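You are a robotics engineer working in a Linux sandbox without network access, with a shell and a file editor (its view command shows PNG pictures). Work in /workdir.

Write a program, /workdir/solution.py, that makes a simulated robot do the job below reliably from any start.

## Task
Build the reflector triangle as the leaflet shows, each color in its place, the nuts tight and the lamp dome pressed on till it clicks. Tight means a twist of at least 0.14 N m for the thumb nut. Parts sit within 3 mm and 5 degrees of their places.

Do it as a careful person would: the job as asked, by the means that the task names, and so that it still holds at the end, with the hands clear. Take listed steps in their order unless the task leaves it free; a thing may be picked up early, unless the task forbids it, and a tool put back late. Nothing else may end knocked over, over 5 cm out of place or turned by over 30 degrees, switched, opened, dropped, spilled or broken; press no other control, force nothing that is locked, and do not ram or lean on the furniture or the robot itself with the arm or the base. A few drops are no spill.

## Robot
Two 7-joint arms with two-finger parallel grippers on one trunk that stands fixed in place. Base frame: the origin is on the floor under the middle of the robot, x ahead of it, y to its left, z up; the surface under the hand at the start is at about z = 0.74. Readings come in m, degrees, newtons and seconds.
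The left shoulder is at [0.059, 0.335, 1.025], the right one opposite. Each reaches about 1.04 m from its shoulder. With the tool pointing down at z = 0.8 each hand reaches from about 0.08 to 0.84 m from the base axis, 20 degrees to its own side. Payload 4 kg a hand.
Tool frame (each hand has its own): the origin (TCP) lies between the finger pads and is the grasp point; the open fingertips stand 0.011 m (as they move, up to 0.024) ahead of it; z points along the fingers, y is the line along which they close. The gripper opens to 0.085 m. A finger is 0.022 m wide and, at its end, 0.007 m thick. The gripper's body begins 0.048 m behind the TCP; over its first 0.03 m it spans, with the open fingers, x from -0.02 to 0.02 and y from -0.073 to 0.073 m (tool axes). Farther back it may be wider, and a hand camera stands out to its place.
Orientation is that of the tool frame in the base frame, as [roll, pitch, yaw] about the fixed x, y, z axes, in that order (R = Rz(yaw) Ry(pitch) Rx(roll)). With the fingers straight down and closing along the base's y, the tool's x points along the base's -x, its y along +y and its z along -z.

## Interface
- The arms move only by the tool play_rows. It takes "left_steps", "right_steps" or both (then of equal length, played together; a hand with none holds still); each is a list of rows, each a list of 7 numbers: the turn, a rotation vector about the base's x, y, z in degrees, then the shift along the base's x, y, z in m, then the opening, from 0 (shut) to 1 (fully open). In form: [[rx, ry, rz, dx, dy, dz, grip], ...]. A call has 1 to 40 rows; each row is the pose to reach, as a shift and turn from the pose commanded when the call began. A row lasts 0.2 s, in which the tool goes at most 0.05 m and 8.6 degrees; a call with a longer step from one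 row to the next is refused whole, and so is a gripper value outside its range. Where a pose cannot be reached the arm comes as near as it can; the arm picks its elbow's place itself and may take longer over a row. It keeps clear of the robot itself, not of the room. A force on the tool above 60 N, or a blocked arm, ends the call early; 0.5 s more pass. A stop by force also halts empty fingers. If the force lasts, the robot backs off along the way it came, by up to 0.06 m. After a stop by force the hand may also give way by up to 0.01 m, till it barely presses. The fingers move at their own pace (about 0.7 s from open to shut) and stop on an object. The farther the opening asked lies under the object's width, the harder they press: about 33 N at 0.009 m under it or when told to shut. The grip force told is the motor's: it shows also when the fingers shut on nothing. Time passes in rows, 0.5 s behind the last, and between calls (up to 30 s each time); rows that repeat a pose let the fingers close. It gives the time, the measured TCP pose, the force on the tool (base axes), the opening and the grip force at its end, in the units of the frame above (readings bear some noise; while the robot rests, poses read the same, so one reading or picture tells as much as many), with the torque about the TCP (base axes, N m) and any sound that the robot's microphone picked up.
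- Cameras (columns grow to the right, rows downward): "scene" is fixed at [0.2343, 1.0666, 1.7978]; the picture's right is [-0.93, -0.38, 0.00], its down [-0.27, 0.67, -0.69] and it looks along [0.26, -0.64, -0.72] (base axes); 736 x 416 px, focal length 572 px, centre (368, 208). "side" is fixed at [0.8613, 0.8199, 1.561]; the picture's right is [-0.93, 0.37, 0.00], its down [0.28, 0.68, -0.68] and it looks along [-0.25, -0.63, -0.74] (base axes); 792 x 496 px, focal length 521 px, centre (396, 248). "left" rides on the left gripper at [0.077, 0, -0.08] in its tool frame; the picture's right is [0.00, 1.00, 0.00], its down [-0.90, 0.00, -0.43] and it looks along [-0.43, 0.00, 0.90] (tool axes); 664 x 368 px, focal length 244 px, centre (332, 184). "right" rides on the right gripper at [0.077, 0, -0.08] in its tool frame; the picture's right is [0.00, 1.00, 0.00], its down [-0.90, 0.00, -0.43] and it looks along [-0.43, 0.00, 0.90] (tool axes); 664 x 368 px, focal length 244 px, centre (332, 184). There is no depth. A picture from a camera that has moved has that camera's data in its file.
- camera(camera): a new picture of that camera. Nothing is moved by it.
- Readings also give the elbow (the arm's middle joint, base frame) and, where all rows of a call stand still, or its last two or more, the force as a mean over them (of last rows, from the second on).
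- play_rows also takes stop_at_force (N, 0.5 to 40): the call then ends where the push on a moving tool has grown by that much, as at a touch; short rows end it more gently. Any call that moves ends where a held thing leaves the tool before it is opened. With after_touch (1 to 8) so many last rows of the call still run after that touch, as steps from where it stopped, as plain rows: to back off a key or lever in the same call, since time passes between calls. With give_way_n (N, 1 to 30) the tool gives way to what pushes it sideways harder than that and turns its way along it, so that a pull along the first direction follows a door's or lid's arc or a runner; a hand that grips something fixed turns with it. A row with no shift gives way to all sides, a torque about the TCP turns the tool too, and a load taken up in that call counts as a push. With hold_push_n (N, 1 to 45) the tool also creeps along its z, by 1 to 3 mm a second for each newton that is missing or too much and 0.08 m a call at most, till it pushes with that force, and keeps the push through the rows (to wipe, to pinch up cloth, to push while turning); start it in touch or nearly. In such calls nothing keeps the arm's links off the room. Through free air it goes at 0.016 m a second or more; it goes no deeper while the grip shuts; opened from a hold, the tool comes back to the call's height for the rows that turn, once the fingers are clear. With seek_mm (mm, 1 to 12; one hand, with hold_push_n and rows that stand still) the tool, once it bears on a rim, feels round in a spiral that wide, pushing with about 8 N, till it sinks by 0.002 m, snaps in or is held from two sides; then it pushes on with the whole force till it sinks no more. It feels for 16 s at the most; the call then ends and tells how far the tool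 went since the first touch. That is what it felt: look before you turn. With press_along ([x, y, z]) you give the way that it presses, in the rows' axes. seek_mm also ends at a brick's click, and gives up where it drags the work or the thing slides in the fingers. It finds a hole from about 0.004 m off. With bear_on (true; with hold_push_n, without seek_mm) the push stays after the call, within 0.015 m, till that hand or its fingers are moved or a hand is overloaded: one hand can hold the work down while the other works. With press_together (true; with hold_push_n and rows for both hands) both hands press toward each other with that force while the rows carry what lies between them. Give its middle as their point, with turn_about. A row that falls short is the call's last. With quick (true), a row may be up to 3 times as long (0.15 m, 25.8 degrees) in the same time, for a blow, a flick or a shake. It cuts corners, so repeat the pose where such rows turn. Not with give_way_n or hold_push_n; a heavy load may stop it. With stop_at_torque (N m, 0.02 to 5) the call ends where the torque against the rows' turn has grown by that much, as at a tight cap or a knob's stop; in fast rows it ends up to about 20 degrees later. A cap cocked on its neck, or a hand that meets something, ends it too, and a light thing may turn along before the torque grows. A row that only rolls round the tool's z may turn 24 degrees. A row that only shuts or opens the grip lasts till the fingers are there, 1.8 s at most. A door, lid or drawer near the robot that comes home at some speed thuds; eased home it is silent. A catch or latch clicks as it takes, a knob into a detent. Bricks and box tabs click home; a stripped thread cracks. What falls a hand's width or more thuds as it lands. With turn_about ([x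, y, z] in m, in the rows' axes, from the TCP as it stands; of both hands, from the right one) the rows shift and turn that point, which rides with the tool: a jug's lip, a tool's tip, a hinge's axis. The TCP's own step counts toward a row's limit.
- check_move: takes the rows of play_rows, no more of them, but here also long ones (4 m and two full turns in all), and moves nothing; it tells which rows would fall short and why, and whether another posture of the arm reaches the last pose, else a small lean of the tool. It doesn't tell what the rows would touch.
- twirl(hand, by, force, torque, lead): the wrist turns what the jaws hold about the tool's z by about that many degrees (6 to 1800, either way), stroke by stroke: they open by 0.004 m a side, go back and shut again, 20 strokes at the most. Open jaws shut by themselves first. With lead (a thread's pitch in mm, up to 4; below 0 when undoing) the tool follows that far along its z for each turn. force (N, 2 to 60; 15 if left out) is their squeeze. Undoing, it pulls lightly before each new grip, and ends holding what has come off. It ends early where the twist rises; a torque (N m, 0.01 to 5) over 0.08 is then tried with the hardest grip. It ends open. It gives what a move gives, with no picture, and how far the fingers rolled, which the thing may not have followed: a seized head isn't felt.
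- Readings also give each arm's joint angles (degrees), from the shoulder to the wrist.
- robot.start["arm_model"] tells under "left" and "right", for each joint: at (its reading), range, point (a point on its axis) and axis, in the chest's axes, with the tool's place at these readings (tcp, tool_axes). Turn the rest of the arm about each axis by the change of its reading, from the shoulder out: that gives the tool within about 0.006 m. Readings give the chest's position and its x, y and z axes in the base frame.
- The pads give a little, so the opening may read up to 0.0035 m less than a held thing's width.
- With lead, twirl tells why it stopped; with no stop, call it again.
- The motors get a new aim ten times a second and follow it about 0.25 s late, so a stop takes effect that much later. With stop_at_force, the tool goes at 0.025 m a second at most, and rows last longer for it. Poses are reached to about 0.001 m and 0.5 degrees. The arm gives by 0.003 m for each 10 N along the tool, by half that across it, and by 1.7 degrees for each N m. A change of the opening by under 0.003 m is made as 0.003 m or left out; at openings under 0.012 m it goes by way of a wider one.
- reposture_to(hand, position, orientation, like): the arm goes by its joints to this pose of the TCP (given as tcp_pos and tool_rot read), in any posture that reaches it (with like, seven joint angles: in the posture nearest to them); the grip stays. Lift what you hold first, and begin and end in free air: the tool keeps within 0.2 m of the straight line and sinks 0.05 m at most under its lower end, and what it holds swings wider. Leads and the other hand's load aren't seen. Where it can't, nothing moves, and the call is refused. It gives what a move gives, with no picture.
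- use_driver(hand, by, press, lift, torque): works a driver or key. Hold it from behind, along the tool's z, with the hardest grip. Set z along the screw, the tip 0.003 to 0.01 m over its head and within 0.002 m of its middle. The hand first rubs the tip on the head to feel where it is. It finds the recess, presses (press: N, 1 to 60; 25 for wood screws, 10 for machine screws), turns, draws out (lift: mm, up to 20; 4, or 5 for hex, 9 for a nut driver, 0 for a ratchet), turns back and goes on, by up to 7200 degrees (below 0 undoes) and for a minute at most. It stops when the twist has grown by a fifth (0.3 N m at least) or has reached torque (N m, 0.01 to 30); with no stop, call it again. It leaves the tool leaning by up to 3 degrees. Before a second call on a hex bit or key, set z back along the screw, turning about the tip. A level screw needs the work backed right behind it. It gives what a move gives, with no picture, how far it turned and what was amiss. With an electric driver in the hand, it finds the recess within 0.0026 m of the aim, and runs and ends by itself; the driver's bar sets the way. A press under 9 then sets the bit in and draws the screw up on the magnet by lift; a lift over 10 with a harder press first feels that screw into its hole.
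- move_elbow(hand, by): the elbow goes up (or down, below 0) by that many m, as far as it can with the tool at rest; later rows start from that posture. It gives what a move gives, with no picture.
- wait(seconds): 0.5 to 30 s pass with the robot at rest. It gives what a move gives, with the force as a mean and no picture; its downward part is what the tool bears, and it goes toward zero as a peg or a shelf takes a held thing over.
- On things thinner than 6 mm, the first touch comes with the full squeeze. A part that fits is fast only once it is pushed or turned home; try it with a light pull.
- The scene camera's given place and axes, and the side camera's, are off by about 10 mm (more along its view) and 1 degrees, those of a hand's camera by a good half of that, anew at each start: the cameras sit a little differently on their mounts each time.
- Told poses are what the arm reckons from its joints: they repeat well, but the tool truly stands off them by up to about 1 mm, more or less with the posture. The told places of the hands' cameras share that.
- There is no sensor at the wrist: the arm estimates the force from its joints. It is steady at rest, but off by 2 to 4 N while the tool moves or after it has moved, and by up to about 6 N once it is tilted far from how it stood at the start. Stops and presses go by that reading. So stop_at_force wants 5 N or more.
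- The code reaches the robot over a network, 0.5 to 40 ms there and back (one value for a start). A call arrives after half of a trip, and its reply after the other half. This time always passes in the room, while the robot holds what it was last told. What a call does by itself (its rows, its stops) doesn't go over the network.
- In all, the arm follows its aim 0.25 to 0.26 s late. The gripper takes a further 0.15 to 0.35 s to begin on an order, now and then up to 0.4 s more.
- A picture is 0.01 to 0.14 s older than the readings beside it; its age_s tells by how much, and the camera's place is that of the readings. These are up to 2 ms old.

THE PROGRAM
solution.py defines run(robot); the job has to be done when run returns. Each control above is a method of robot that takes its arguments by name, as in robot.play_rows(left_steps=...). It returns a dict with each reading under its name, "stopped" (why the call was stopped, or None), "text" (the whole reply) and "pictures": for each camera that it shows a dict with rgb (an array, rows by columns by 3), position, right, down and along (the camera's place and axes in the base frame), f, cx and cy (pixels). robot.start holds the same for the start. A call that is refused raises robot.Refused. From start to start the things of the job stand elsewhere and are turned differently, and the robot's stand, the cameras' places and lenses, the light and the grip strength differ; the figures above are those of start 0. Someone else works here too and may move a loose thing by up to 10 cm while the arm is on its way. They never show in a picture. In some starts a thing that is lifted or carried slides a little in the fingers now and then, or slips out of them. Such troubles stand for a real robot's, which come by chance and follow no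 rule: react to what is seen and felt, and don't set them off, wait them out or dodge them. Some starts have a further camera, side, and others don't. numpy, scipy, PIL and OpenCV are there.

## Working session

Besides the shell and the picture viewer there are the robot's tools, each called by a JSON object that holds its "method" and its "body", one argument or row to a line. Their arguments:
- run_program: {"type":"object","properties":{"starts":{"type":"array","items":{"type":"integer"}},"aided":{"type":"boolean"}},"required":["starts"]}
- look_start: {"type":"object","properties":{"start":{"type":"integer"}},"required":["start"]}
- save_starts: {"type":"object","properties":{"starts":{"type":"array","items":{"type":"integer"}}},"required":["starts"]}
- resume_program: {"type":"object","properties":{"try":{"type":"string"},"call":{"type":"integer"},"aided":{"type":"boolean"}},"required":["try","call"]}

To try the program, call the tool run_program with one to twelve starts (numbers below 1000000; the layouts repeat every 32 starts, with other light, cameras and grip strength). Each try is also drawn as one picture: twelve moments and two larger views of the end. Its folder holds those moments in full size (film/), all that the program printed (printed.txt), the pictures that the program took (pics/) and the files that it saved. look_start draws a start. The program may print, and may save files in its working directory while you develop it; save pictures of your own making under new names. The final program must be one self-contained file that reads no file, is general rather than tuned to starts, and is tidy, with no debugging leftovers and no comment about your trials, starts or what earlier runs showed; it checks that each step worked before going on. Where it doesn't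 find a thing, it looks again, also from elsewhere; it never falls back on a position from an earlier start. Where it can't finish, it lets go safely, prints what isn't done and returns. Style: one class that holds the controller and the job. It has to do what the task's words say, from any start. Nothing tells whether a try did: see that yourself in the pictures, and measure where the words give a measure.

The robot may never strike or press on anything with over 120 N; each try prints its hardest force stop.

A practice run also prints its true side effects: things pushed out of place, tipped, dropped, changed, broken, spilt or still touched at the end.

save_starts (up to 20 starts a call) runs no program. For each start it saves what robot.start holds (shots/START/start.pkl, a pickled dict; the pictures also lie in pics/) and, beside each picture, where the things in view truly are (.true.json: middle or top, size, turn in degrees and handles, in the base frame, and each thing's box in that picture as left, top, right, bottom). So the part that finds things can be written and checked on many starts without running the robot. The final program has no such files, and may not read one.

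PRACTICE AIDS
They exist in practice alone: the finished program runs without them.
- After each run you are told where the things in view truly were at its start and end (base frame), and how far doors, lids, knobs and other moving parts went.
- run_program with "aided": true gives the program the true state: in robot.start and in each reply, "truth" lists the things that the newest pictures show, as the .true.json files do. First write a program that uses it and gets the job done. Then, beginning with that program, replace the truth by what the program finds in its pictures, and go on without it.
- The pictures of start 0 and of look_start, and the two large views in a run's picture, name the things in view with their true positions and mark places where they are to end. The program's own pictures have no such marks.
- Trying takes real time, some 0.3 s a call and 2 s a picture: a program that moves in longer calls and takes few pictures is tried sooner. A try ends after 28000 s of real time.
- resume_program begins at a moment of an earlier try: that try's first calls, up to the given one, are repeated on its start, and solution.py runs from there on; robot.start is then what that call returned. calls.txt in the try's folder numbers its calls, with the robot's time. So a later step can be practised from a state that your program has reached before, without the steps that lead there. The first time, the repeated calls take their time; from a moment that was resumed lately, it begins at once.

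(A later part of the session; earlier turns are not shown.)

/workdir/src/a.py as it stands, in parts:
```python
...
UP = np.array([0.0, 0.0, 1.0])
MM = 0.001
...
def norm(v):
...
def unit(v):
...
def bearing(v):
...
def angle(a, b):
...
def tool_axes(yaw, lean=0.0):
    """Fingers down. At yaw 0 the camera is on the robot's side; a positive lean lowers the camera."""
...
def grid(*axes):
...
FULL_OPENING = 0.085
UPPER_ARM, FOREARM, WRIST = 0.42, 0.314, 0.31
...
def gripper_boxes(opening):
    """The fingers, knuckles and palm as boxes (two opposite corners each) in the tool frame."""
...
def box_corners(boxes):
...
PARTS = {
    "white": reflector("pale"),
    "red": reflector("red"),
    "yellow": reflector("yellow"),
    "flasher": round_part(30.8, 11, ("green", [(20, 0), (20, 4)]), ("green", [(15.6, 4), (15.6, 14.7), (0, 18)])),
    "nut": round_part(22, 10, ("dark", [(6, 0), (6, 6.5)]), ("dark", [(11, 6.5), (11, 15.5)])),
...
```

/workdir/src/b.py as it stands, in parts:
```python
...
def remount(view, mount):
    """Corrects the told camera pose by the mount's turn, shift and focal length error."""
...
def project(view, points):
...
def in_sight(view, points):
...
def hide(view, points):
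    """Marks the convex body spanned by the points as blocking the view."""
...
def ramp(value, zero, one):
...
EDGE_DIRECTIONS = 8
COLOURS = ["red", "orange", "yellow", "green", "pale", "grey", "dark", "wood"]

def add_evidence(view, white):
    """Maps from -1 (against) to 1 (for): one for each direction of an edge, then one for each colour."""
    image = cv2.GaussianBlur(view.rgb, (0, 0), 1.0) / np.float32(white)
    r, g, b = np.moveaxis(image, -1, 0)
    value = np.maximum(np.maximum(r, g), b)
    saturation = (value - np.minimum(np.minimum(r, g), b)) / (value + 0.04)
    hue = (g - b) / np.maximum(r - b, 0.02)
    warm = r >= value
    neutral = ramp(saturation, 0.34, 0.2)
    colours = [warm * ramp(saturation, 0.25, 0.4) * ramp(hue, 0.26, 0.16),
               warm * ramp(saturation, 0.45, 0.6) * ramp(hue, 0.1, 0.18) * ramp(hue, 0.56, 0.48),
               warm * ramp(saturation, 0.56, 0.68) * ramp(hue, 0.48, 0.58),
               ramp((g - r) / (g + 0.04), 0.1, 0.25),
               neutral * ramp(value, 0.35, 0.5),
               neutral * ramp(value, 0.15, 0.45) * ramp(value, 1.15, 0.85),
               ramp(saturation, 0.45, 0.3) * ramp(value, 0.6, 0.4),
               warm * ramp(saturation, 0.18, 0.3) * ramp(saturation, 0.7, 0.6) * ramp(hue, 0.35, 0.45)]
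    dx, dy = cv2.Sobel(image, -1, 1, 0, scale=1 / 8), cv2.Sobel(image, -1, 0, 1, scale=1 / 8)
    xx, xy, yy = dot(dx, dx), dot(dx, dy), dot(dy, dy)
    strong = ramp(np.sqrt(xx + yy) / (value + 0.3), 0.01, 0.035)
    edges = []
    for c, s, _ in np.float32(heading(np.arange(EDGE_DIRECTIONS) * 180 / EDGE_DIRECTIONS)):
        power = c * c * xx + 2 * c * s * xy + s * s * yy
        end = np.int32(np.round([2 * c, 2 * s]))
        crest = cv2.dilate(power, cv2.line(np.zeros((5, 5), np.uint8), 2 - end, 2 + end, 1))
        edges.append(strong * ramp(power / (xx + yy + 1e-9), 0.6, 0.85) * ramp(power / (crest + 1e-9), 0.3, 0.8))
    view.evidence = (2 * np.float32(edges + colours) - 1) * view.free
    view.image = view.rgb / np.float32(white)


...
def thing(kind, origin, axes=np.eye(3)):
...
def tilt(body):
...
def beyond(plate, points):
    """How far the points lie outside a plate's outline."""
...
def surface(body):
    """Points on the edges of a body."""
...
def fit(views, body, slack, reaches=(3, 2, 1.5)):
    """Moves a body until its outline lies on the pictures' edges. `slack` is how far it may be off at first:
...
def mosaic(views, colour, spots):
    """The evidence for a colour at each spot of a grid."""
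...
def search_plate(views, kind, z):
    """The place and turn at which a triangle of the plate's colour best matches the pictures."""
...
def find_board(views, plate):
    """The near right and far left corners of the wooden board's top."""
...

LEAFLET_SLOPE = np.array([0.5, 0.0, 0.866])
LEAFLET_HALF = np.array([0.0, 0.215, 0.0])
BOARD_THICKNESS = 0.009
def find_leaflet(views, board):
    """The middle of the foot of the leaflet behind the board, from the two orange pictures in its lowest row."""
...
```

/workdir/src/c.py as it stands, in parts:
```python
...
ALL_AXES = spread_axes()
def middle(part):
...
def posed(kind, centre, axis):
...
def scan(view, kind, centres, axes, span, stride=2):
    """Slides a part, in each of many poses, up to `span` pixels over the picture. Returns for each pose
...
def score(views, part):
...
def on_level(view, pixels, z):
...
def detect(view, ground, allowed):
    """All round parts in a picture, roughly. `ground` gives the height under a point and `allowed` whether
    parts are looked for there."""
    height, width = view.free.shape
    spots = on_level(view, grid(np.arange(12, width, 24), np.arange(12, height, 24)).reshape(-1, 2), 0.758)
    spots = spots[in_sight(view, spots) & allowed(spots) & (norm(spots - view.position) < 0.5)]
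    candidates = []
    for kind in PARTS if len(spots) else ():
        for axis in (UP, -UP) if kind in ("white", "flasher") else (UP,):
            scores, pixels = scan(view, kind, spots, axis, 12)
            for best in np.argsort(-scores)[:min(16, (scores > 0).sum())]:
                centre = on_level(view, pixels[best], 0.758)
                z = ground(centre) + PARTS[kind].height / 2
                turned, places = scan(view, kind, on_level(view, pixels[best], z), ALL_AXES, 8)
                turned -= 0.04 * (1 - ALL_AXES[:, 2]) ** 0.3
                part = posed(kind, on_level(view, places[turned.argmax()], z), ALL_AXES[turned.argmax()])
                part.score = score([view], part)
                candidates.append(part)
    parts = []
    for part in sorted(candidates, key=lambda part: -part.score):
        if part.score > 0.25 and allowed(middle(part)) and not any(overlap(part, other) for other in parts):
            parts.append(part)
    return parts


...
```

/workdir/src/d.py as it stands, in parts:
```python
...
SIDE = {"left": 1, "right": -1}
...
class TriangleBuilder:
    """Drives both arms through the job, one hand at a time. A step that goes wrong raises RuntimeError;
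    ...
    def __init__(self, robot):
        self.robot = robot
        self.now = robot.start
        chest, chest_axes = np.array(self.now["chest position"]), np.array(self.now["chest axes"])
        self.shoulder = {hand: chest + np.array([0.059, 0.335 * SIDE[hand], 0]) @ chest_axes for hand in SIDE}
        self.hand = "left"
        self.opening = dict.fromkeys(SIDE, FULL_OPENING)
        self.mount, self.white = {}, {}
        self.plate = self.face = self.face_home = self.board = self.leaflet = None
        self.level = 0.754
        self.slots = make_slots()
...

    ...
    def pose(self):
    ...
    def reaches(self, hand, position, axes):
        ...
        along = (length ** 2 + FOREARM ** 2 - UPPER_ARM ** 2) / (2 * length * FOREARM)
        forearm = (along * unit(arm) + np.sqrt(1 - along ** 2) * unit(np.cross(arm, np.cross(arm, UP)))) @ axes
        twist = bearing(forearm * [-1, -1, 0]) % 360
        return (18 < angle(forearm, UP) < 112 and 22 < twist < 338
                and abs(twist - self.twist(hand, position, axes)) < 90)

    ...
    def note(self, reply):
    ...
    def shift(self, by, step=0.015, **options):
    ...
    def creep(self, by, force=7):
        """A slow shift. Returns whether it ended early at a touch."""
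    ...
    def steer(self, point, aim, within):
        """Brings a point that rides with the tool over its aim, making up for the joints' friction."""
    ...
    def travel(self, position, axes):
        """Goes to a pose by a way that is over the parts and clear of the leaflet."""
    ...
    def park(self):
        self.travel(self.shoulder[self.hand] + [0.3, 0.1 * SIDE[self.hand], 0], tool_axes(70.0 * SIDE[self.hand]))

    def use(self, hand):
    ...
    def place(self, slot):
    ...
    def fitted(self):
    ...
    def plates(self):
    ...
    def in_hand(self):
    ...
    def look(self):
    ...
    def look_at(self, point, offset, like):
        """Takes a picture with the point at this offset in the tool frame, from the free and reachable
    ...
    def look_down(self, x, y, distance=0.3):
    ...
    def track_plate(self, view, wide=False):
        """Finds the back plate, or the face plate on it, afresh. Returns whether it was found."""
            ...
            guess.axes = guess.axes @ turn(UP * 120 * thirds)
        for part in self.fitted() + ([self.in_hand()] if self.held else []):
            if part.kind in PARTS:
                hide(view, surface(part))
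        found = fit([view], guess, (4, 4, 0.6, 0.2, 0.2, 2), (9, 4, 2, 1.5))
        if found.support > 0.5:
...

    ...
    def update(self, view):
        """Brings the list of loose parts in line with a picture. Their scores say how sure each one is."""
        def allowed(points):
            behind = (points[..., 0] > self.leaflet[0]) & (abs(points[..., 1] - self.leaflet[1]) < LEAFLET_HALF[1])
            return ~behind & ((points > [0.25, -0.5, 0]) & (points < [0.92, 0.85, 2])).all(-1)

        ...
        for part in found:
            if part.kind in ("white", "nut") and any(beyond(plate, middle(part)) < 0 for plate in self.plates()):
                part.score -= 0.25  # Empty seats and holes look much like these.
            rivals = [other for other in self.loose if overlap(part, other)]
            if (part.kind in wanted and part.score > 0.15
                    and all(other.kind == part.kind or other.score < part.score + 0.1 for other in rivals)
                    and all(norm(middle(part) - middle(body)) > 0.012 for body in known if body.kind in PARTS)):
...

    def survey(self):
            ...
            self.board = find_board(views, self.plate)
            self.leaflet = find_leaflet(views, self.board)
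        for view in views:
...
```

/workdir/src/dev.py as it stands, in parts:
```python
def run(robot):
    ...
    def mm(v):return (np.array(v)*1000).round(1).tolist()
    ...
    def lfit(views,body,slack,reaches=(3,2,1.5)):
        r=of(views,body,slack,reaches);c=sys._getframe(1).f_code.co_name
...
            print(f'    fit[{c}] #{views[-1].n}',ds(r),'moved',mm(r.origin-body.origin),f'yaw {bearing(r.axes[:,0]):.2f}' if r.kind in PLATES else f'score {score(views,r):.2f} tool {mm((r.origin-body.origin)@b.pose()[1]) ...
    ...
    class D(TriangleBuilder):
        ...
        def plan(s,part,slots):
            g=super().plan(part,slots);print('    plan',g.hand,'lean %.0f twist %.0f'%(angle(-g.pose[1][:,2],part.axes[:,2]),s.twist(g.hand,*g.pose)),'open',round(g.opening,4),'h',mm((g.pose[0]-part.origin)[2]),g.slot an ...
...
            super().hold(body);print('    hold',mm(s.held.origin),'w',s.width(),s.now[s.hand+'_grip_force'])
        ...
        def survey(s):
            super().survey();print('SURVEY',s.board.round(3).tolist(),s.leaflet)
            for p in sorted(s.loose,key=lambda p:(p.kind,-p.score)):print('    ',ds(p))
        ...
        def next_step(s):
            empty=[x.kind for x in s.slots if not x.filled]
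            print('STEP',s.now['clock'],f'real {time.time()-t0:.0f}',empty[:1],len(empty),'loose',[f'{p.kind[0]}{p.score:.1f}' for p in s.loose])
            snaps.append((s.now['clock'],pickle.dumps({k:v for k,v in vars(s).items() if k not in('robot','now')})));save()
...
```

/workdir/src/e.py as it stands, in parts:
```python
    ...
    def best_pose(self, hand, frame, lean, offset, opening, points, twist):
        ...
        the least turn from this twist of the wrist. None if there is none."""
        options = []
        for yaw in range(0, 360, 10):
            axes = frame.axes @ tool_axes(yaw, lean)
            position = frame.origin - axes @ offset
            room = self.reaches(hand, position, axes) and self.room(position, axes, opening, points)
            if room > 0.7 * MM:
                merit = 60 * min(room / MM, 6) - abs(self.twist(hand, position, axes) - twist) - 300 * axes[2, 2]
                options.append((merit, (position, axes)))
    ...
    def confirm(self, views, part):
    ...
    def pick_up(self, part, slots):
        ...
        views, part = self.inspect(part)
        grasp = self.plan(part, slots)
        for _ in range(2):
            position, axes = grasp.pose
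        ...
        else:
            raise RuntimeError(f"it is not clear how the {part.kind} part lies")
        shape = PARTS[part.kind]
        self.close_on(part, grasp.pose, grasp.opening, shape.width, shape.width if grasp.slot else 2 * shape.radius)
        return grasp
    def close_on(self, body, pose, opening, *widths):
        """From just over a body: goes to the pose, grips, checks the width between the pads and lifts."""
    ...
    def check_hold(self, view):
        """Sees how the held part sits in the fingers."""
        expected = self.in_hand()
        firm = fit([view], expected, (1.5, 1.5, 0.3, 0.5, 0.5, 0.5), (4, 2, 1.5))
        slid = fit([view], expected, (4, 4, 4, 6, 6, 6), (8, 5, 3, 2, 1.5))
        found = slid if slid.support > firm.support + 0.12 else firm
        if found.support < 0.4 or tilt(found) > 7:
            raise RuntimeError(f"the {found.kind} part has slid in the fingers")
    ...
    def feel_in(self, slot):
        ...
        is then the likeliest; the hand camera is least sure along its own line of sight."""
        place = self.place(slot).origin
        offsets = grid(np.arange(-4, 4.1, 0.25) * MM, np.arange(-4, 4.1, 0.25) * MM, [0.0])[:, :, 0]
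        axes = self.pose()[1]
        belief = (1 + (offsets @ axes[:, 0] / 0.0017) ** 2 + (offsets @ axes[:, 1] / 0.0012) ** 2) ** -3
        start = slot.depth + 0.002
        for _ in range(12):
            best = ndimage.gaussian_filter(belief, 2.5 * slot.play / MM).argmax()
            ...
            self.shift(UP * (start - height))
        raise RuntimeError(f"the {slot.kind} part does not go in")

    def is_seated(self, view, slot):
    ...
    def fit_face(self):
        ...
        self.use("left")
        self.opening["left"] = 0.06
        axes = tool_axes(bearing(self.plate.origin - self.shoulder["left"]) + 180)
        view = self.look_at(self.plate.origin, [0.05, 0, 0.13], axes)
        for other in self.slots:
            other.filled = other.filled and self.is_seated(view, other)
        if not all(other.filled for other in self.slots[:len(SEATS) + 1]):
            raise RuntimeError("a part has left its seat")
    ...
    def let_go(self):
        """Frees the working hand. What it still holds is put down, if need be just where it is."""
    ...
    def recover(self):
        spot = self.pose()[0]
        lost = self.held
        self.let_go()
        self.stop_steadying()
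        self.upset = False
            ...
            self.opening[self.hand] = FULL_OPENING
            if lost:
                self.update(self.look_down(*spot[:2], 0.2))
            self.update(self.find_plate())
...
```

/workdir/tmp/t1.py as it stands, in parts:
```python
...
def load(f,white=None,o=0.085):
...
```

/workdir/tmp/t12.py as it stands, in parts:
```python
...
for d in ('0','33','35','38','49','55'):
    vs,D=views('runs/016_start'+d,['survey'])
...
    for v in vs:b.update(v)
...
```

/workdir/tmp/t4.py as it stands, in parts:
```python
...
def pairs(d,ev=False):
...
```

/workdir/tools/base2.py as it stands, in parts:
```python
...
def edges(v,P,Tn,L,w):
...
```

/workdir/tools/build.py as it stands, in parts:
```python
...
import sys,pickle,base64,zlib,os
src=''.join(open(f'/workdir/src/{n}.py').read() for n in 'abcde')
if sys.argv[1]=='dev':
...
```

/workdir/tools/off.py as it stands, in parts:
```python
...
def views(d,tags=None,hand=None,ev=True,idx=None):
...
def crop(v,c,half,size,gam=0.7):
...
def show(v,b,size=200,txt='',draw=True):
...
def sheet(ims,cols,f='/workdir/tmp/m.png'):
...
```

```bash
cd /workdir; ls runs/017_start64 runs/017_start64/pics | head -20; ls runs/017_start64/pics | wc -l; grep -B9 "yellow part is not where" runs/017_start64/log.txt | cut -c1-200; grep -B12 -m1 "not clear" runs/017_start65/log.txt | cut -c1-160; for s in 64 65 70; do grep -A32 SURVEY runs/017_start$s/log.txt | grep -E "^ +(nut|white|dome)" | awk '{printf "%s%s %s %s | ",$1,$2,$4,$5}'; echo; done
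```

```text
runs/017_start64:
calls.txt
film
film.png
log.txt
pics
printed.txt
rec.pkl
solution.py

runs/017_start64/pics:
000_left.json
000_left.png
000_right.json
000_right.png
000_scene.json
000_scene.png
000_side.json
000_side.png
005_right.json
296
    fit[track_plate] #79 back[0.628, 0.2194, 0.7538] t0.0 sc0.00 su1.00 moved [0.1, 0.1, -0.1] yaw 0.03
    fit[is_seated] #79 yellow[0.5699, 0.2193, 0.7538] t0.0 sc0.00 su0.88 moved [-0.4, -0.0, -0.0] score 0.68 tool [-0.1, 0.3, -0.0]
STEP 493.1 real 644 ['yellow'] 8 loose ['n0.2', 'n0.3', 'w0.3', 'n0.3', 'n0.3', 'n0.3', 'n0.3', 'n0.2', 'n0.4', 'n0.3', 'n0.3', 'n0.4', 'f0.8', 'd0.4', 'd1.0', 'n0.9', 'n0.9', 'y0.9', 'n0.9', 'y0.9', 
  look #80 fit_part/pick_up/inspect left 496.7 [ 0.559  -0.063   0.8586] q [32, 55, -17, 56, 15, 71, 37]
  look #81 fit_part/pick_up/inspect left 499.9 [ 0.6401 -0.0694  0.8439] q [28, 61, -18, 45, 17, 68, 48]
    measure #81 yellow[0.6225, -0.0863, 0.7492] t0.0 sc0.69 su0.93 moved [-0.4, 1.1, 0.1] [0.69, 0.65]
    plan left lean 0 twist 137 open 0.0432 h 28.5 ([28.9, 50.0, 0.0], 136)
  look #82 fit_part/pick_up left 502.5 [ 0.6222 -0.0862  0.8071] q [33, 70, -15, 32, 14, 79, 40]
    measure #82 yellow[0.627, -0.0886, 0.7591] t12.0 sc-0.11 su0.45 moved [4.5, -2.3, 9.9] [-0.01, 0.3, -0.61]
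Looking again: the yellow part is not where it was seen.
     yellow[0.7787, -0.3408, 0.741] t24.0 sc0.69 su0.00
STEP 97.5 real 102 ['white'] 18 loose ['n0.3', 'w0.2', 'n0.2', 'r0.3', 'f0.8', 'w0.4', 'n1.0', 'd1.0', 'w0.6', 'y0.7', 'w0.4', 'w0.3', 'r0.9', 'n1.0', 'n1.0', '
  look #24 fit_part/pick_up/inspect right 108.5 [ 0.5033 -0.4492  0.8495] q [-44, 43, -47, 99, 37, 55, 93]
  look #25 fit_part/pick_up/inspect right 111.5 [ 0.579  -0.4006  0.8334] q [-32, 50, -44, 86, 38, 60, 89]
    measure #25 white[0.551, -0.4001, 0.7404] t0.0 sc0.63 su0.95 moved [0.5, -0.7, 0.0] [0.54, 0.67]
    plan right lean 0 twist 268 open 0.0432 h 28.5 ([-57.8, -100.0, 0.0], 266)
  look #26 fit_part/pick_up right 114.5 [ 0.5509 -0.4004  0.7996] q [-30, 48, -35, 94, 35, 49, 60]
    measure #26 white[0.5508, -0.4002, 0.7404] t0.0 sc0.62 su0.93 moved [-0.2, -0.1, -0.0] [0.57, 0.62, 0.65]
    plan right lean 0 twist 238 open 0.0432 h 28.5 ([-57.8, -100.0, 0.0], 236)
  look #27 fit_part/pick_up right 118.7 [ 0.5509 -0.4     0.7987] q [-25, 46, -27, 94, 27, 47, 36]
    measure #27 white[0.5506, -0.3999, 0.7404] t0.0 sc0.58 su0.94 moved [-0.2, 0.3, 0.0] [0.57, 0.59, 0.64, 0.56]
    plan right lean 0 twist 218 open 0.0432 h 28.5 ([-57.8, -100.0, 0.0], 216)
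Looking again: it is not clear how the white part lies.
dome[0.7681,0.0953, t0.0 sc1.00 | dome[0.6258,0.4801, t12.0 sc0.26 | nut[0.8135,-0.1091, t0.0 sc0.93 | nut[0.7766,-0.0072, t0.0 sc0.91 | nut[0.7702,-0.1201, t40.0 sc0.90 | nut[0.7399,-0.4299, t24.0 sc0.44 | nut[0.6632,-0.4268, t24.0 sc0.33 | nut[0.5054,-0.4939, t115.0 sc0.33 | nut[0.7063,-0.4228, t95.0 sc0.30 | nut[0.5454,-0.4222, t60.0 sc0.29 | nut[0.459,-0.4219, t60.0 sc0.26 | nut[0.7336,0.2184, t135.0 sc0.15 | white[0.6945,0.0496, t12.0 sc0.71 | white[0.6217,-0.0193, t0.0 sc0.69 | white[0.3763,-0.2288, t24.0 sc0.37 | white[0.5746,-0.4523, t60.0 sc0.30 | white[0.6278,0.2152, t180.0 sc0.15 | dome[0.7585,0.0927, t180.0 sc1.00 | dome[0.6223,0.4728, t60.0 sc0.36 | dome[0.7123,0.2768, t80.0 sc0.27 | nut[0.8154,-0.1157, t135.0 sc0.93 | nut[0.7729,-0.0039, t135.0 sc0.92 | nut[0.764,-0.1252, t158.0 sc0.92 | nut[0.7449,-0.4209, t95.0 sc0.44 | nut[0.6373,-0.4187, t80.0 sc0.40 | nut[0.7909,-0.4244, t40.0 sc0.38 | nut[0.6026,-0.4191, t80.0 sc0.35 | nut[0.5244,-0.4207, t60.0 sc0.35 | nut[0.4657,-0.4221, t40.0 sc0.33 | nut[0.725,-0.4607, t115.0 sc0.32 | nut[0.4529,-0.4248, t24.0 sc0.31 | nut[0.7063,-0.4228, t95.0 sc0.30 | nut[0.4239,-0.4357, t60.0 sc0.29 | nut[0.5727,-0.4206, t60.0 sc0.28 | nut[0.3963,-0.4781, t60.0 sc0.27 | nut[0.7095,0.2251, t60.0 sc0.24 | nut[0.557,0.1877, t115.0 sc0.20 | nut[0.5574,0.2368, t115.0 sc0.16 | nut[0.7235,0.2464, t95.0 sc0.16 | nut[0.599,0.3043, t115.0 sc0.16 | nut[0.6905,0.226, t95.0 sc0.16 | white[0.7422,0.2205, t12.0 sc0.36 | white[0.3868,-0.2478, t115.0 sc0.29 | white[0.7302,-0.4927, t158.0 sc0.28 | dome[0.769,0.0957, t12.0 sc1.00 | dome[0.6246,0.4834, t12.0 sc0.36 | nut[0.812,-0.1137, t115.0 sc0.94 | nut[0.777,-0.0016, t158.0 sc0.92 | nut[0.7611,-0.1243, t135.0 sc0.92 | nut[0.6245,-0.4221, t80.0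 sc0.45 | nut[0.7547,-0.4215, t95.0 sc0.44 | nut[0.4401,-0.4218, t40.0 sc0.39 | nut[0.7909,-0.4244, t40.0 sc0.38 | nut[0.5091,-0.4304, t60.0 sc0.35 | nut[0.4684,-0.4234, t40.0 sc0.33 | nut[0.7261,-0.4585, t115.0 sc0.32 | nut[0.7063,-0.4228, t95.0 sc0.30 | nut[0.4232,-0.4388, t135.0 sc0.29 | nut[0.6468,-0.4165, t95.0 sc0.29 | nut[0.5727,-0.4206, t60.0 sc0.28 | nut[0.3963,-0.4781, t60.0 sc0.27 | nut[0.7095,0.2251, t60.0 sc0.24 | nut[0.7235,0.2464, t95.0 sc0.16 | nut[0.599,0.3043, t115.0 sc0.16 | nut[0.6905,0.226, t95.0 sc0.16 | nut[0.5972,0.3125, t95.0 sc0.15 | nut[0.5584,0.2884, t115.0 sc0.15 | white[0.7298,-0.4918, t0.0 sc0.32 | white[0.7461,0.2213, t12.0 sc0.31 | white[0.6407,-0.4725, t80.0 sc0.28 | white[0.324,-0.3009, t0.0 sc0.28 | 
dome[0.7159,-0.0556, t0.0 sc1.00 | nut[0.6997,-0.1285, t158.0 sc0.99 | nut[0.7775,-0.2554, t95.0 sc0.97 | nut[0.7191,-0.184, t135.0 sc0.96 | nut[0.5839,0.7138, t80.0 sc0.26 | nut[0.5986,0.0227, t24.0 sc0.21 | white[0.5734,-0.1685, t12.0 sc0.75 | white[0.6431,-0.1007, t0.0 sc0.63 | white[0.552,-0.3981, t24.0 sc0.44 | white[0.7689,-0.3904, t115.0 sc0.37 | white[0.5953,-0.3577, t80.0 sc0.25 | white[0.5197,0.1145, t180.0 sc0.17 | dome[0.7164,-0.0562, t0.0 sc1.00 | dome[0.5338,0.3097, t24.0 sc0.36 | dome[0.5114,0.0136, t135.0 sc0.36 | nut[0.7003,-0.1345, t158.0 sc0.99 | nut[0.7845,-0.2576, t24.0 sc0.98 | nut[0.7159,-0.1919, t135.0 sc0.96 | nut[0.5798,0.713, t80.0 sc0.31 | nut[0.7276,0.7212, t158.0 sc0.29 | nut[0.5627,0.0367, t60.0 sc0.17 | white[0.6956,0.0738, t24.0 sc0.40 | white[0.7964,-0.3441, t135.0 sc0.27 | white[0.7893,-0.177, t80.0 sc0.27 | dome[0.718,-0.0551, t0.0 sc1.00 | dome[0.5309,0.3049, t60.0 sc0.38 | dome[0.5114,0.0136, t135.0 sc0.36 | nut[0.6939,-0.1303, t135.0 sc0.99 | nut[0.787,-0.2626, t60.0 sc0.98 | nut[0.7203,-0.1895, t158.0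 sc0.96 | nut[0.5798,0.713, t80.0 sc0.31 | nut[0.7276,0.7212, t158.0 sc0.29 | nut[0.4066,0.7111, t80.0 sc0.27 | nut[0.556,0.7159, t60.0 sc0.27 | nut[0.5627,0.0367, t60.0 sc0.17 | white[0.697,0.0706, t40.0 sc0.40 | white[0.7873,-0.2833, t60.0 sc0.27 | white[0.7893,-0.177, t80.0 sc0.27 | 
dome[0.7181,0.0953, t0.0 sc0.99 | nut[0.6449,-0.205, t40.0 sc0.98 | nut[0.6981,0.0131, t115.0 sc0.98 | nut[0.675,-0.2021, t115.0 sc0.84 | nut[0.522,-0.4356, t95.0 sc0.40 | nut[0.7254,-0.4243, t60.0 sc0.33 | nut[0.7105,-0.455, t115.0 sc0.29 | nut[0.7028,-0.4447, t115.0 sc0.26 | white[0.5785,-0.029, t0.0 sc0.73 | white[0.6452,0.061, t12.0 sc0.62 | white[0.5586,-0.26, t12.0 sc0.58 | white[0.7142,-0.4824, t0.0 sc0.32 | white[0.4327,0.4934, t24.0 sc0.30 | white[0.3936,0.5281, t24.0 sc0.30 | white[0.4499,-0.2003, t80.0 sc0.28 | white[0.7873,-0.048, t95.0 sc0.25 | dome[0.7172,0.0932, t12.0 sc0.99 | dome[0.5188,0.2556, t80.0 sc0.37 | dome[0.5049,0.5, t12.0 sc0.32 | nut[0.6349,-0.2147, t24.0 sc0.98 | nut[0.7048,0.0146, t158.0 sc0.98 | nut[0.6733,-0.2052, t115.0 sc0.87 | nut[0.522,-0.4356, t95.0 sc0.40 | nut[0.4275,-0.4231, t24.0 sc0.40 | nut[0.7295,-0.4238, t80.0 sc0.36 | nut[0.4894,-0.4197, t95.0 sc0.36 | nut[0.4191,-0.4393, t60.0 sc0.30 | nut[0.5575,-0.4206, t80.0 sc0.29 | nut[0.7307,-0.4725, t80.0 sc0.29 | nut[0.6087,-0.4248, t12.0 sc0.27 | nut[0.7424,-0.4515, t12.0 sc0.26 | nut[0.5434,0.1155, t115.0 sc0.18 | nut[0.6743,0.1911, t115.0 sc0.16 | white[0.4005,-0.2469, t135.0 sc0.34 | white[0.3949,0.5273, t24.0 sc0.34 | white[0.7228,-0.4888, t60.0 sc0.33 | white[0.6952,0.2139, t12.0 sc0.33 | white[0.6815,0.6486, t95.0 sc0.31 | white[0.4309,0.4957, t40.0 sc0.30 | white[0.6191,-0.4779, t80.0 sc0.29 | white[0.5286,-0.4715, t60.0 sc0.28 | 
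```

```bash
cd /workdir; cat >> tools/off.py <<'E'
from PIL import Image
def rviews(d,idx=None,tag=None,ev=True):
    D=pickle.load(open(d+'/rec.pkl','rb'));out=[]
    F=sorted([f for f in glob.glob(d+'/pics/*.png') if not os.path.basename(f).startswith('000_')],key=lambda f:int(os.path.basename(f).split('_')[0]))
    F=F[len(F)-len(D['rec']):] if len(F)>len(D['rec']) else F
    for i,r in enumerate(D['rec']):
        if (idx is not None and i not in idx) or (tag and tag not in r['tag']) or i>=len(F):continue
        v=SimpleNamespace(**r);v.i=v.n=i;v.file=F[i];v.rgb=np.float32(Image.open(F[i]).convert('RGB'));remount(v,D['mount'].get(v.hand,np.zeros(7)));v.white=D['white'][v.hand]
        v.free=np.zeros(v.rgb.shape[:2],np.uint8);v.free[3:-3,3:-3]=1
        for c in box_corners(gripper_boxes(v.opening)):hide(v,v.pose[0]+c@v.pose[1].T)
        if ev:add_evidence(v,v.white)
        else:v.image=v.rgb/np.float32(v.white)
        v.fits=[(c,SimpleNamespace(**a),SimpleNamespace(**b)) for c,a,b in r.get('fits',[])]
        out.append(v)
    return out,D
def state(D,clock):
    return SimpleNamespace(**pickle.loads(min(D['snaps'],key=lambda x:abs(x[0]-clock))[1]))
E
cat > tmp/t13.py <<'E'
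exec(open('tools/off.py').read())
ims=[]
for d,p in (('64',[.378,-.23,.74]),('65',[.551,-.4,.74]),('70',[.558,-.261,.74])):
    vs,D=rviews('runs/017_start'+d,range(14,24))
    for v in vs:
        w=thing('white',p)
        if in_sight(v,surface(w)).all():
            f=fit([v],w,(3,3,0,0,0,0));s=scan(v,'white',middle(w),UP,12)[0][0]
            ims.append(show(v,w,130,f'{s:.2f} {score([v],w):.2f} {score([v],f):.2f}',False))
            e=SimpleNamespace(**vars(v));e.rgb=np.repeat((v.evidence[:8].max(0)[...,None]+1)*v.white.max()*.7,3,-1);ims.append(show(e,f,130,f'{f.support:.2f}'))
sheet(ims,12)
E
python3 tmp/t13.py
```

```text
(no output)
```

View /workdir/tmp/m.png

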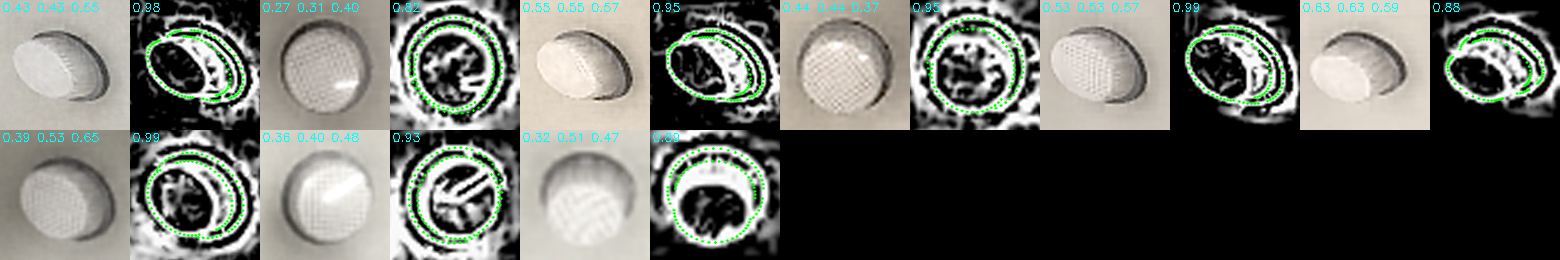

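```bash
cd /workdir; cat > tools/ed.py <<'E'
def rep(f,*pairs):
    p='/workdir/src/'+f+'.py';s=open(p).read()
    for a,b in zip(pairs[::2],pairs[1::2]):
        assert s.count(a)==1,(s.count(a),a);s=s.replace(a,b)
    open(p,'w').write(s)
def between(f,start,end,new):
    p='/workdir/src/'+f+'.py';s=open(p).read();assert s.count(start)==1,start;i=s.index(start);j=s.index(end,i+1)
    open(p,'w').write(s[:i]+new+s[j:])
E
python3 - <<'E'
exec(open('/workdir/tools/ed.py').read())
rep('b','''LEAFLET_SLOPE = ''','''def find_table(views, board):
    """The y of the table's right and left edges."""
    spots = grid(np.arange(0.35, 0.8, 0.01), np.arange(-0.7, 1.1, 0.004), [board[0, 2] - BOARD_THICKNESS])[:, :, 0]
    y = spots[0, :, 1]
    running = np.cumsum(np.where((y > board[0, 1]) & (y < board[1, 1]), 1, mosaic(views, "pale", spots).mean(0) - 0.1))
    return y[running.argmin()], y[running.argmax()]


LEAFLET_SLOPE = ''')
between('c','''                turned -= 0.04''','''                part.score = score''','''                likely = np.r_[0, np.argsort(-turned)[:8]]
                turned, places = scan(view, kind, on_level(view, places[likely], z), ALL_AXES[likely], 2, 1)
                pick = (turned - 0.08 * (1 - ALL_AXES[likely, 2]) ** 0.3).argmax()
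                part = posed(kind, on_level(view, places[pick], z), ALL_AXES[likely[pick]])
''')
rep('c',"part.score = score([view], part)\n                cand","part.score = turned[pick]\n                cand","min(16, (scores > 0).sum())","min(24, (scores > 0).sum())")
rep('d',"self.board = self.leaflet = None","self.board = self.table = self.leaflet = None",
"            self.leaflet = find_leaflet(views, self.board)","            self.table, self.leaflet = find_table(views, self.board), find_leaflet(views, self.board)",
"(points > [0.25, -0.5, 0]) & (points < [0.92, 0.85, 2])","(points > [0.25, self.table[0], 0]) & (points < [0.92, self.table[1], 2])",
'''        forearm = (along * unit(arm) + np.sqrt(1 - along ** 2) * unit(np.cross(arm, np.cross(arm, UP)))) @ axes
        twist = bearing(forearm * [-1, -1, 0]) % 360
        return (18 < angle(forearm, UP) < 112 and 22 < twist < 338
                and abs(twist - self.twist(hand, position, axes)) < 90)''','''        forearm = along * unit(arm) + np.sqrt(1 - along ** 2) * unit(np.cross(arm, np.cross(arm, UP)))
        twist = bearing(-forearm @ axes) % 360
        return (norm(arm[:2]) - FOREARM * norm(forearm[:2]) > 0.07 and 18 < angle(forearm, axes[:, 2]) < 112
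                and 22 < twist < 338 and abs(twist - self.twist(hand, position, axes)) < 90)''',
'''        self.travel(self.shoulder[self.hand] + [0.3, 0.1 * SIDE[self.hand], 0], tool_axes(70.0 * SIDE[self.hand]))
''','''        self.travel(self.shoulder[self.hand] + [0.38, 0.16 * SIDE[self.hand], -0.08], tool_axes(100.0 * SIDE[self.hand]))

    def mend_posture(self):
        """Takes an arm that has wound itself up back to its usual posture."""
        joints = np.array(self.now[self.hand + "_joint angles"])
        if min(joints[[1, 5]]) < 0 or max(abs(joints[[0, 2, 4]])) > 120:
            self.shift(UP * 0.1)
            self.note(self.robot.reposture_to(hand=self.hand, position=(self.shoulder[self.hand] + [0.42, 0, 0]).tolist(),
                                              orientation=[180, 0, 0], like=[0, 20, 0, 90, 0, 70, 0]))
''',
"and all(other.kind == part.kind or other.score < part.score + 0.1 for other in rivals)","and all(other.score < part.score + (0.2 if other.kind == part.kind else 0.05) for other in rivals)")
between('e','''        grasp = self.plan(part, slots)
        for _ in range(2):''','''        else:
            raise RuntimeError(f"it is not''','''        for _ in range(3):
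            grasp, planned = self.plan(part, slots), part
            position, axes = grasp.pose
            self.use(grasp.hand)
            self.opening[self.hand] = grasp.opening
            self.travel(position - 0.03 * axes[:, 2], axes)
            views.append(self.look())
            part = self.confirm(views, part)
            moved = middle(part) - middle(planned)
            if norm(moved) < 0.002 and angle(part.axes[:, 2], planned.axes[:, 2]) < 6:
                break
''')
rep('e',"self.close_on(part, grasp.pose, grasp.opening,","self.close_on(part, (position + moved, axes), grasp.opening,")
between('e','''        firm = fit([view], expected''','''        if found.support < 0.4 or''','''        options = []
        for slide in ((0, 0, 0), (0, 0, 4), (3, 0, 2), (-3, 0, 2), (0, 0, 8)):
            guess = thing(expected.kind, expected.origin + self.pose()[1] @ slide * MM, expected.axes)
            found = fit([view], guess, (2, 2, 2, 4, 4, 4) if any(slide) else (1.5, 1.5, 1.5, 1.5, 1.5, 1.5), (3, 2, 1.5, 1.5))
            options.append((found.support + 0.5 * score([view], found) - 0.1 * any(slide), found))
        found = max(options, key=lambda option: option[0])[1]
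''')
between('e','''        start = slot.depth + 0.002
''','''        raise RuntimeError(f"the {slot.kind} part does not go in")''','''        rims = []
        for _ in range(12):
            best = ndimage.gaussian_filter(belief, 2.5 * slot.play / MM).argmax()
            height = max(rims + [slot.depth]) + 0.002
            if rims:
                self.shift(UP * (height - rims[-1]))
            self.steer(self.held.origin, place + offsets.reshape(-1, 3)[best] + UP * height, 0.4 * slot.play)
            for force in (6, 8, 10):
                self.creep(-UP * (height + 0.005), force)
                before, reached = height, self.in_hand().origin - place
                height = reached[2]
                if height < max(min(slot.depth / 2, 0.003), np.median(rims or [0]) - slot.depth + MM):
                    return
                if abs(height - slot.depth) < 0.0012 or before - height < 0.0005:
                    break
            if height > slot.depth + 0.006:
                break
            belief *= 1 - 0.9 * np.exp(-(norm((offsets - reached)[..., :2]) / slot.play) ** 4)
            rims.append(height)
''')
rep('e',"        place = self.place(slot).origin\n","        place = self.place(slot).origin + MM * UP\n",
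'''        view = self.look_at(self.plate.origin, [0.05, 0, 0.13], axes)
        for other in self.slots:
            other.filled = other.filled and self.is_seated(view, other)
''','''        view = self.look_at(self.plate.origin, [-0.02, 0, 0.22], axes)
        if not self.track_plate(view):
            raise RuntimeError("the back plate is not where it was")
        for other in self.slots:
            if other.filled and in_sight(view, surface(self.place(other))).all():
                other.filled = score([view], self.place(other)) > 0
''','''        self.opening["left"] = 0.06
        axes = tool''','''        self.opening["left"] = FULL_OPENING
        axes = tool''',
'''        spot = self.pose()[0]
        lost = self.held
        self.let_go()
''','''        spot = self.pose()[0]
        self.let_go()
        self.mend_posture()
''','''            if lost:
                self.update(self.look_down(*spot[:2], 0.2))''','''            self.update(self.look_down(*spot[:2], 0.2))''')
rep('d','''        for part in self.fitted() + ([self.in_hand()] if self.held else []):
            if part.kind in PARTS:
                hide(view, surface(part))
''','''        view = SimpleNamespace(**{**vars(view), "free": view.free.copy()})
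        for part in self.fitted() + ([self.in_hand()] if self.held else []):
            if part.kind in PARTS:
                hide(view, surface(part))
''')
rep('dev',"        if c!='measure':","        if c=='check_hold':rec[views[-1].n].setdefault('fits',[]).append((c,vars(body).copy(),vars(r).copy()))\n        elif c!='measure':",
"        def hold(s,body):","""        def check_hold(s,view):
            a=s.held
            try:super().check_hold(view)
            finally:print(f'    CHECK #{view.n}',a.kind,'tool',mm(s.held.origin-a.origin),f't{tilt(s.in_hand()):.1f}','su',[round(float(f[2]['support']),2) for f in rec[view.n]['fits']])
        def hold(s,body):""","s.board.round(3).tolist(),s.leaflet","s.board.round(3).tolist(),s.leaflet,s.table",
"[f'{p.kind[0]}{p.score:.1f}' for p in s.loose]","' '.join(sorted(f'{p.kind[0]}{p.score*10:.0f}' for p in s.loose))")
E
cat > tools/ins.py <<'E'
import sys,re,json,numpy as np
def L(s,k):return np.array(json.loads(re.search(k+r' (\[[^\]]*\])',s).group(1)))
def parse(d):
    R=[]
    for st in open(d+'/log.txt').read().split('\nSTEP'):
        ls=st.split('\n');ch=[l for l in ls if 'CHECK' in l];pr=[l for l in ls if 'probe' in l];se=[l for l in ls if 'fit[is_seated]' in l];pl=[l for l in ls if '  plan ' in l]
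        if ch:
            c=ch[0]
            R.append(dict(d=d,t=float(ls[0].split()[0].replace('STEP','0')),kind=c.split()[2],hand=pl[-1].split()[1],lean=int(pl[-1].split()[3]),slid=L(c,'tool'),su=L(c,'su'),tl=float(re.search(r' t([\d.]+)',c).group(1)),
              pr=[(*L(l,'tool'),L(l,'at')[2],int(l.split()[2])) for l in pr],w=[float(re.search(r' w ([\d.]+)',l).group(1)) for l in ls if ' w 0' in l],seat=L(se[0],'tool') if se else None,sc=se and re.search(r'score (\S+)',se[0]).group(1),ok='Looking again' not in st,n=int(re.search(r'#(\d+)',c).group(1))))
    return R
if __name__=='__main__':
  for d in sys.argv[2:]:
    print(d)
    for r in parse(d):
        if re.search(sys.argv[1],r['kind']):print(f"{r['t']:4.0f} #{r['n']} {r['kind'][:3]} {r['hand'][0]}{r['lean']:2d} s{r['slid'].tolist()} t{r['tl']} {r['su'][0]}/{r['su'].max()} w{r['w'][0]*1e3:.1f}/{r['w'][-1]*1e3:.1f} seat{None if r['seat'] is None else r['seat'][:2].tolist()} {r['sc']}",' '.join(f'({x},{y}:{z})' for x,y,z,f in r['pr']),'' if r['ok'] else 'FAIL')
E
sed -i 's/b.leaflet=find_leaflet(vs,b.board)/b.leaflet=find_leaflet(vs,b.board);b.table=find_table(vs,b.board);print(b.table)/' tmp/t12.py; python3 tmp/t12.py | sed 's/ [lr] l[0-9]* o[0-9]* [DS] [0-9.]*s//g'; python3 tools/build.py dev none 6
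```

```text
(np.float64(-0.4239999999999997), np.float64(0.8640000000000014))
0 0.676056338028169 19
d0.96 t12 | f0.76 t0 | n0.94 t158 | n0.91 t135 | n0.89 t115 | n0.16 t60 | r0.89 t0 | r0.84 t12 | r0.82 t0 | r0.79 t12 | r0.77 t0 | r0.75 t0 | w0.71 t0 | w0.67 t0 | w0.61 t0 | w0.29 t135 | y0.82 t0 | y0.76 t0 | y0.71 t0 | 
(np.float64(-0.5719999999999998), np.float64(0.7120000000000013))
33 0.9377652050919377 25
d0.97 t12 | f0.79 t12 | n0.98 t158 | n0.93 t135 | n0.92 t135 | n0.73 t60 | n0.38 t95 | n0.24 t40 | n0.18 t80 | r0.88 t0 | r0.84 t0 | r0.83 t12 | r0.81 t0 | r0.79 t0 | r0.70 t12 | r0.27 t24 | w0.70 t0 | w0.57 t12 | w0.42 t0 | w0.41 t115 | w0.17 t115 | w0.15 t135 | y0.76 t0 | y0.65 t0 | y0.63 t24 | 
(np.float64(-0.7), np.float64(0.9080000000000015))
35 0.6929133858267716 45
d0.99 t0 | f0.83 t0 | n0.96 t0 | n0.94 t0 | n0.92 t0 | n0.40 t95 | n0.38 t80 | n0.36 t80 | n0.35 t80 | n0.34 t115 | n0.33 t80 | n0.32 t12 | n0.31 t95 | n0.30 t80 | n0.29 t60 | n0.28 t95 | n0.27 t95 | n0.26 t115 | n0.25 t12 | n0.16 t80 | r0.84 t12 | r0.83 t12 | r0.79 t0 | r0.77 t0 | r0.77 t0 | r0.69 t0 | w0.70 t12 | w0.67 t0 | w0.54 t24 | w0.42 t135 | w0.41 t158 | w0.33 t24 | w0.31 t12 | w0.29 t135 NONE 0.2s | w0.29 t60 | w0.28 t135 | w0.28 t40 | w0.28 t115 | w0.26 t12 | w0.25 t135 | w0.25 t60 | w0.25 t135 | y0.80 t12 | y0.71 t24 | y0.65 t0 | 
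(np.float64(-0.7), np.float64(0.8680000000000014))
38 0.8715083798882681 42
d1.00 t0 | f0.77 t0 | n0.97 t135 | n0.96 t115 | n0.88 t115 | n0.41 t80 | n0.41 t60 | n0.38 t95 | n0.34 t158 | n0.33 t0 | n0.32 t158 | n0.30 t24 | n0.30 t95 | n0.30 t80 | n0.29 t115 | n0.29 t12 | n0.29 t40 | n0.27 t115 | n0.26 t80 | n0.26 t80 | r0.85 t0 | r0.83 t0 | r0.82 t0 | r0.75 t24 | r0.75 t0 | r0.70 t0 | w0.70 t0 | w0.69 t0 | w0.58 t0 | w0.35 t0 | w0.33 t12 | w0.32 t158 NONE 0.2s | w0.31 t12 | w0.30 t60 | w0.30 t12 | w0.26 t24 | w0.25 t95 | w0.17 t135 | w0.16 t115 | y0.70 t0 | y0.70 t0 | y0.67 t24 | 
(np.float64(-0.5759999999999998), np.float64(0.7120000000000013))
49 0.9787234042553191 25
d0.95 t0 | f0.81 t12 | n0.98 t135 | n0.91 t158 | n0.90 t135 | n0.37 t80 | n0.27 t60 | n0.26 t60 | r0.84 t0 | r0.83 t0 | r0.81 t0 | r0.77 t0 | r0.72 t0 | r0.72 t0 | r0.34 t12 | w0.65 t0 | w0.62 t0 | w0.60 t0 | w0.32 t24 | w0.30 t95 | w0.29 t60 | w0.26 t24 | y0.75 t0 | y0.72 t0 | y0.70 t0 | 
(np.float64(-0.7), np.float64(0.8120000000000014))
55 0.8138364779874214 36
d0.96 t12 | d0.40 t40 NONE 0.1s | f0.78 t0 | n1.00 t135 | n0.98 t0 | n0.93 t12 | n0.37 t135 | n0.36 t40 | n0.33 t80 | n0.32 t95 | n0.32 t60 | n0.31 t40 | n0.31 t60 | n0.31 t115 | n0.28 t95 | n0.26 t95 | r0.90 t0 | r0.77 t0 | r0.74 t24 | r0.74 t0 | r0.74 t0 | r0.73 t12 | w0.64 t0 | w0.61 t0 | w0.36 t158 | w0.29 t60 | w0.29 t115 | w0.28 t60 | w0.28 t40 | w0.27 t158 | w0.27 t60 NONE 0.1s | w0.26 t0 | w0.25 t40 | y0.81 t24 | y0.74 t0 | y0.65 t12 | 
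```

```bash
cd /workdir; python3 - <<'E'
exec(open('/workdir/tools/ed.py').read())
rep('b','"dark", "wood"]','"dark", "wood", "table"]','''ramp(hue, 0.35, 0.45)]''','''ramp(hue, 0.35, 0.45),
               neutral * ramp(value, 0.55, 0.75)]''','mosaic(views, "pale", spots).mean(0) - 0.1','mosaic(views, "table", spots).mean(0) - 0.1')
E
cat > tmp/t14.py <<'E'
exec(open('tools/off.py').read());exec(open('src/d.py').read()+open('src/e.py').read())
ims=[]
for d in ('0','33','35','38','49','55'):
    vs,D=views('runs/016_start'+d,['survey'])
    b=TriangleBuilder(SimpleNamespace(start=pickle.load(open('shots/0/start.pkl','rb'))));b.plate=thing('back',*D['plate']);b.level=b.plate.origin[2]
    b.face=fit(vs,search_plate(vs,'face',.76),(6,6,6,4,4,4),(6,3,2,1.5));b.board=find_board(vs,b.plate);b.leaflet=find_leaflet(vs,b.board);b.table=find_table(vs,b.board);print(np.round(b.table,3))
    for v in vs:
        b.update(v)
        for p in b.loose:p.v=getattr(p,'v',v)
    for p in sorted(b.loose,key=lambda p:(p.kind,-p.score)):
        if p.score>0.29 and (p.kind=='white' or p.score<0.6 or p.kind=='nut' and p.score<.8):
            im=crop(p.v,project(p.v,middle(p)),40,120)[0];cv2.putText(im,f'{d} {p.kind[0]}{p.score:.2f} t{tilt(p):.0f}',(2,11),0,.4,(255,255,0));ims.append(im)
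sheet(ims,13)
E
python3 tmp/t14.py
```

```text
[-0.42  0.86]
[-0.568  0.708]
[-0.372  0.904]
[-0.42   0.864]
[-0.572  0.708]
[-0.468  0.808]
```

View /workdir/tmp/m.png

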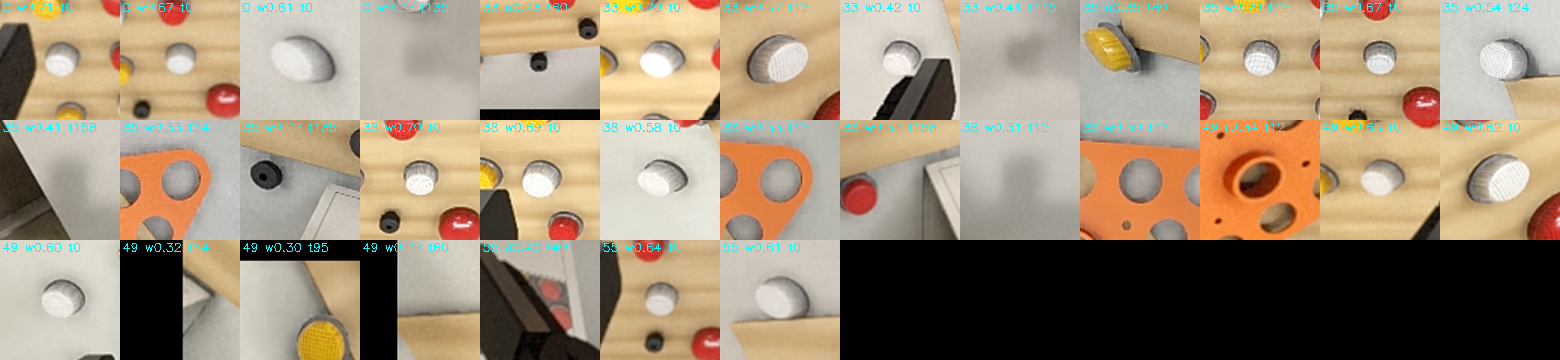

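```bash
cd /workdir; python3 - <<'E'
exec(open('/workdir/tools/ed.py').read())
rep('b','''    strong = ramp(np.sqrt(xx + yy) / (value + 0.3), 0.01, 0.035)
''','''    soft = np.hypot(norm(cv2.GaussianBlur(dx, (0, 0), 3)), norm(cv2.GaussianBlur(dy, (0, 0), 3)))
    strong = ramp((np.sqrt(xx + yy) - 1.2 * soft) / (value + 0.3), 0.003, 0.016)
''')
E
sed -i 's/p.score>0.29/p.score>0.24/' tmp/t14.py; python3 tmp/t9.py | awk '{printf "%s %s %s %s|",$2,$3,$(NF-2),$NF}'; python3 tmp/t14.py >/dev/null
```

```text
white 0 0.0 0.6|yellow 0 0.0 0.8|red 0 0.0 0.7|nut 0 0.0 0.83|red 0 0.0 0.84|white 0 0.0 0.76|flasher 0 0.0 0.73|dome 0 0.0 0.8|yellow 25 25.8 0.65|red 0 0.0 0.64|white 0 0.0 0.58|nut 0 0.0 0.94|flasher 0 0.0 0.78|dome 0 0.0 0.86|yellow 24 23.2 0.68|white 16 14.6 0.64|red 0 0.0 0.79|white 0 0.0 0.78|red 0 0.0 0.85|yellow 0 0.0 0.84|flasher 0 0.0 0.79|nut 0 0.0 0.88|dome 0 0.0 0.81|red 27 27.3 0.71|yellow 26 28.6 0.55|white 0 0.0 0.58|red 0 0.0 0.84|white 0 0.0 0.79|flasher 0 0.0 0.77|nut 0 0.0 0.94|dome 0 0.0 0.79|yellow 18 17.5 0.73|red 0 0.0 0.77|white 0 0.0 0.58|nut 0 0.0 0.94|flasher 0 0.0 0.72|dome 0 0.0 0.84|yellow 23 24.2 0.68|red 17 20.0 0.71|white 0 0.0 0.66|nut 0 0.0 0.95|flasher 0 0.0 0.74|dome 0 0.0 0.82|awk: cmd. line:1: (FILENAME=- FNR=44) fatal: attempt to access field -1
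```

View /workdir/tmp/m.png

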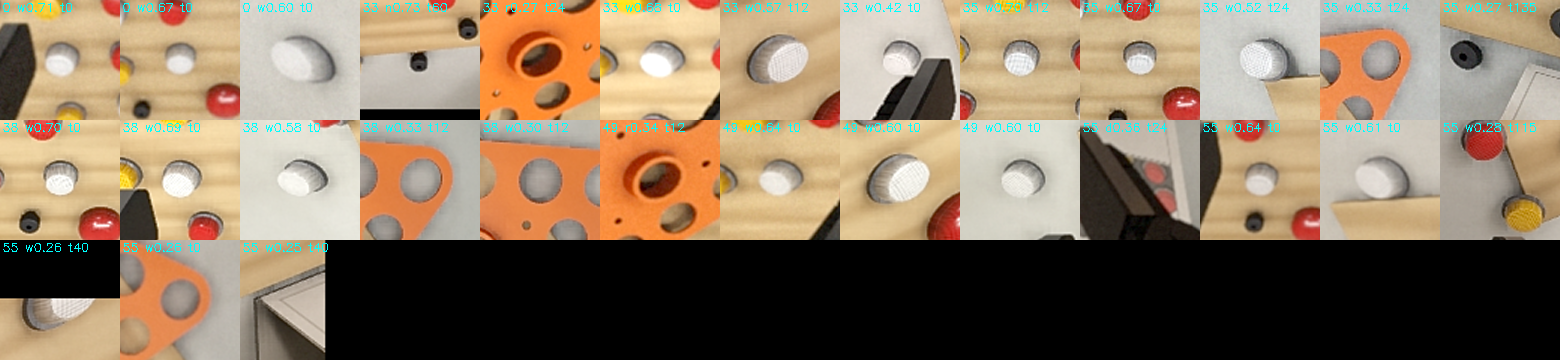

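```bash
cd /workdir; python3 - <<'E'
exec(open('/workdir/tools/ed.py').read())
rep('d','''            if part.kind in ("white", "nut") and any(beyond(plate, middle(part)) < 0 for plate in self.plates()):
                part.score -= 0.25  # Empty seats and holes look much like these.
''','''            if part.kind in ("white", "nut") and beyond(self.plate, middle(part)) < 0:
                part.score -= 0.2  # Empty seats look much like these.
            if self.face and beyond(self.face, middle(part)) < 0:
                part.score -= 0.4  # So do the face plate's holes and collar.
''')
E
python3 tools/build.py dev none 5
```

```text
(no output)
```

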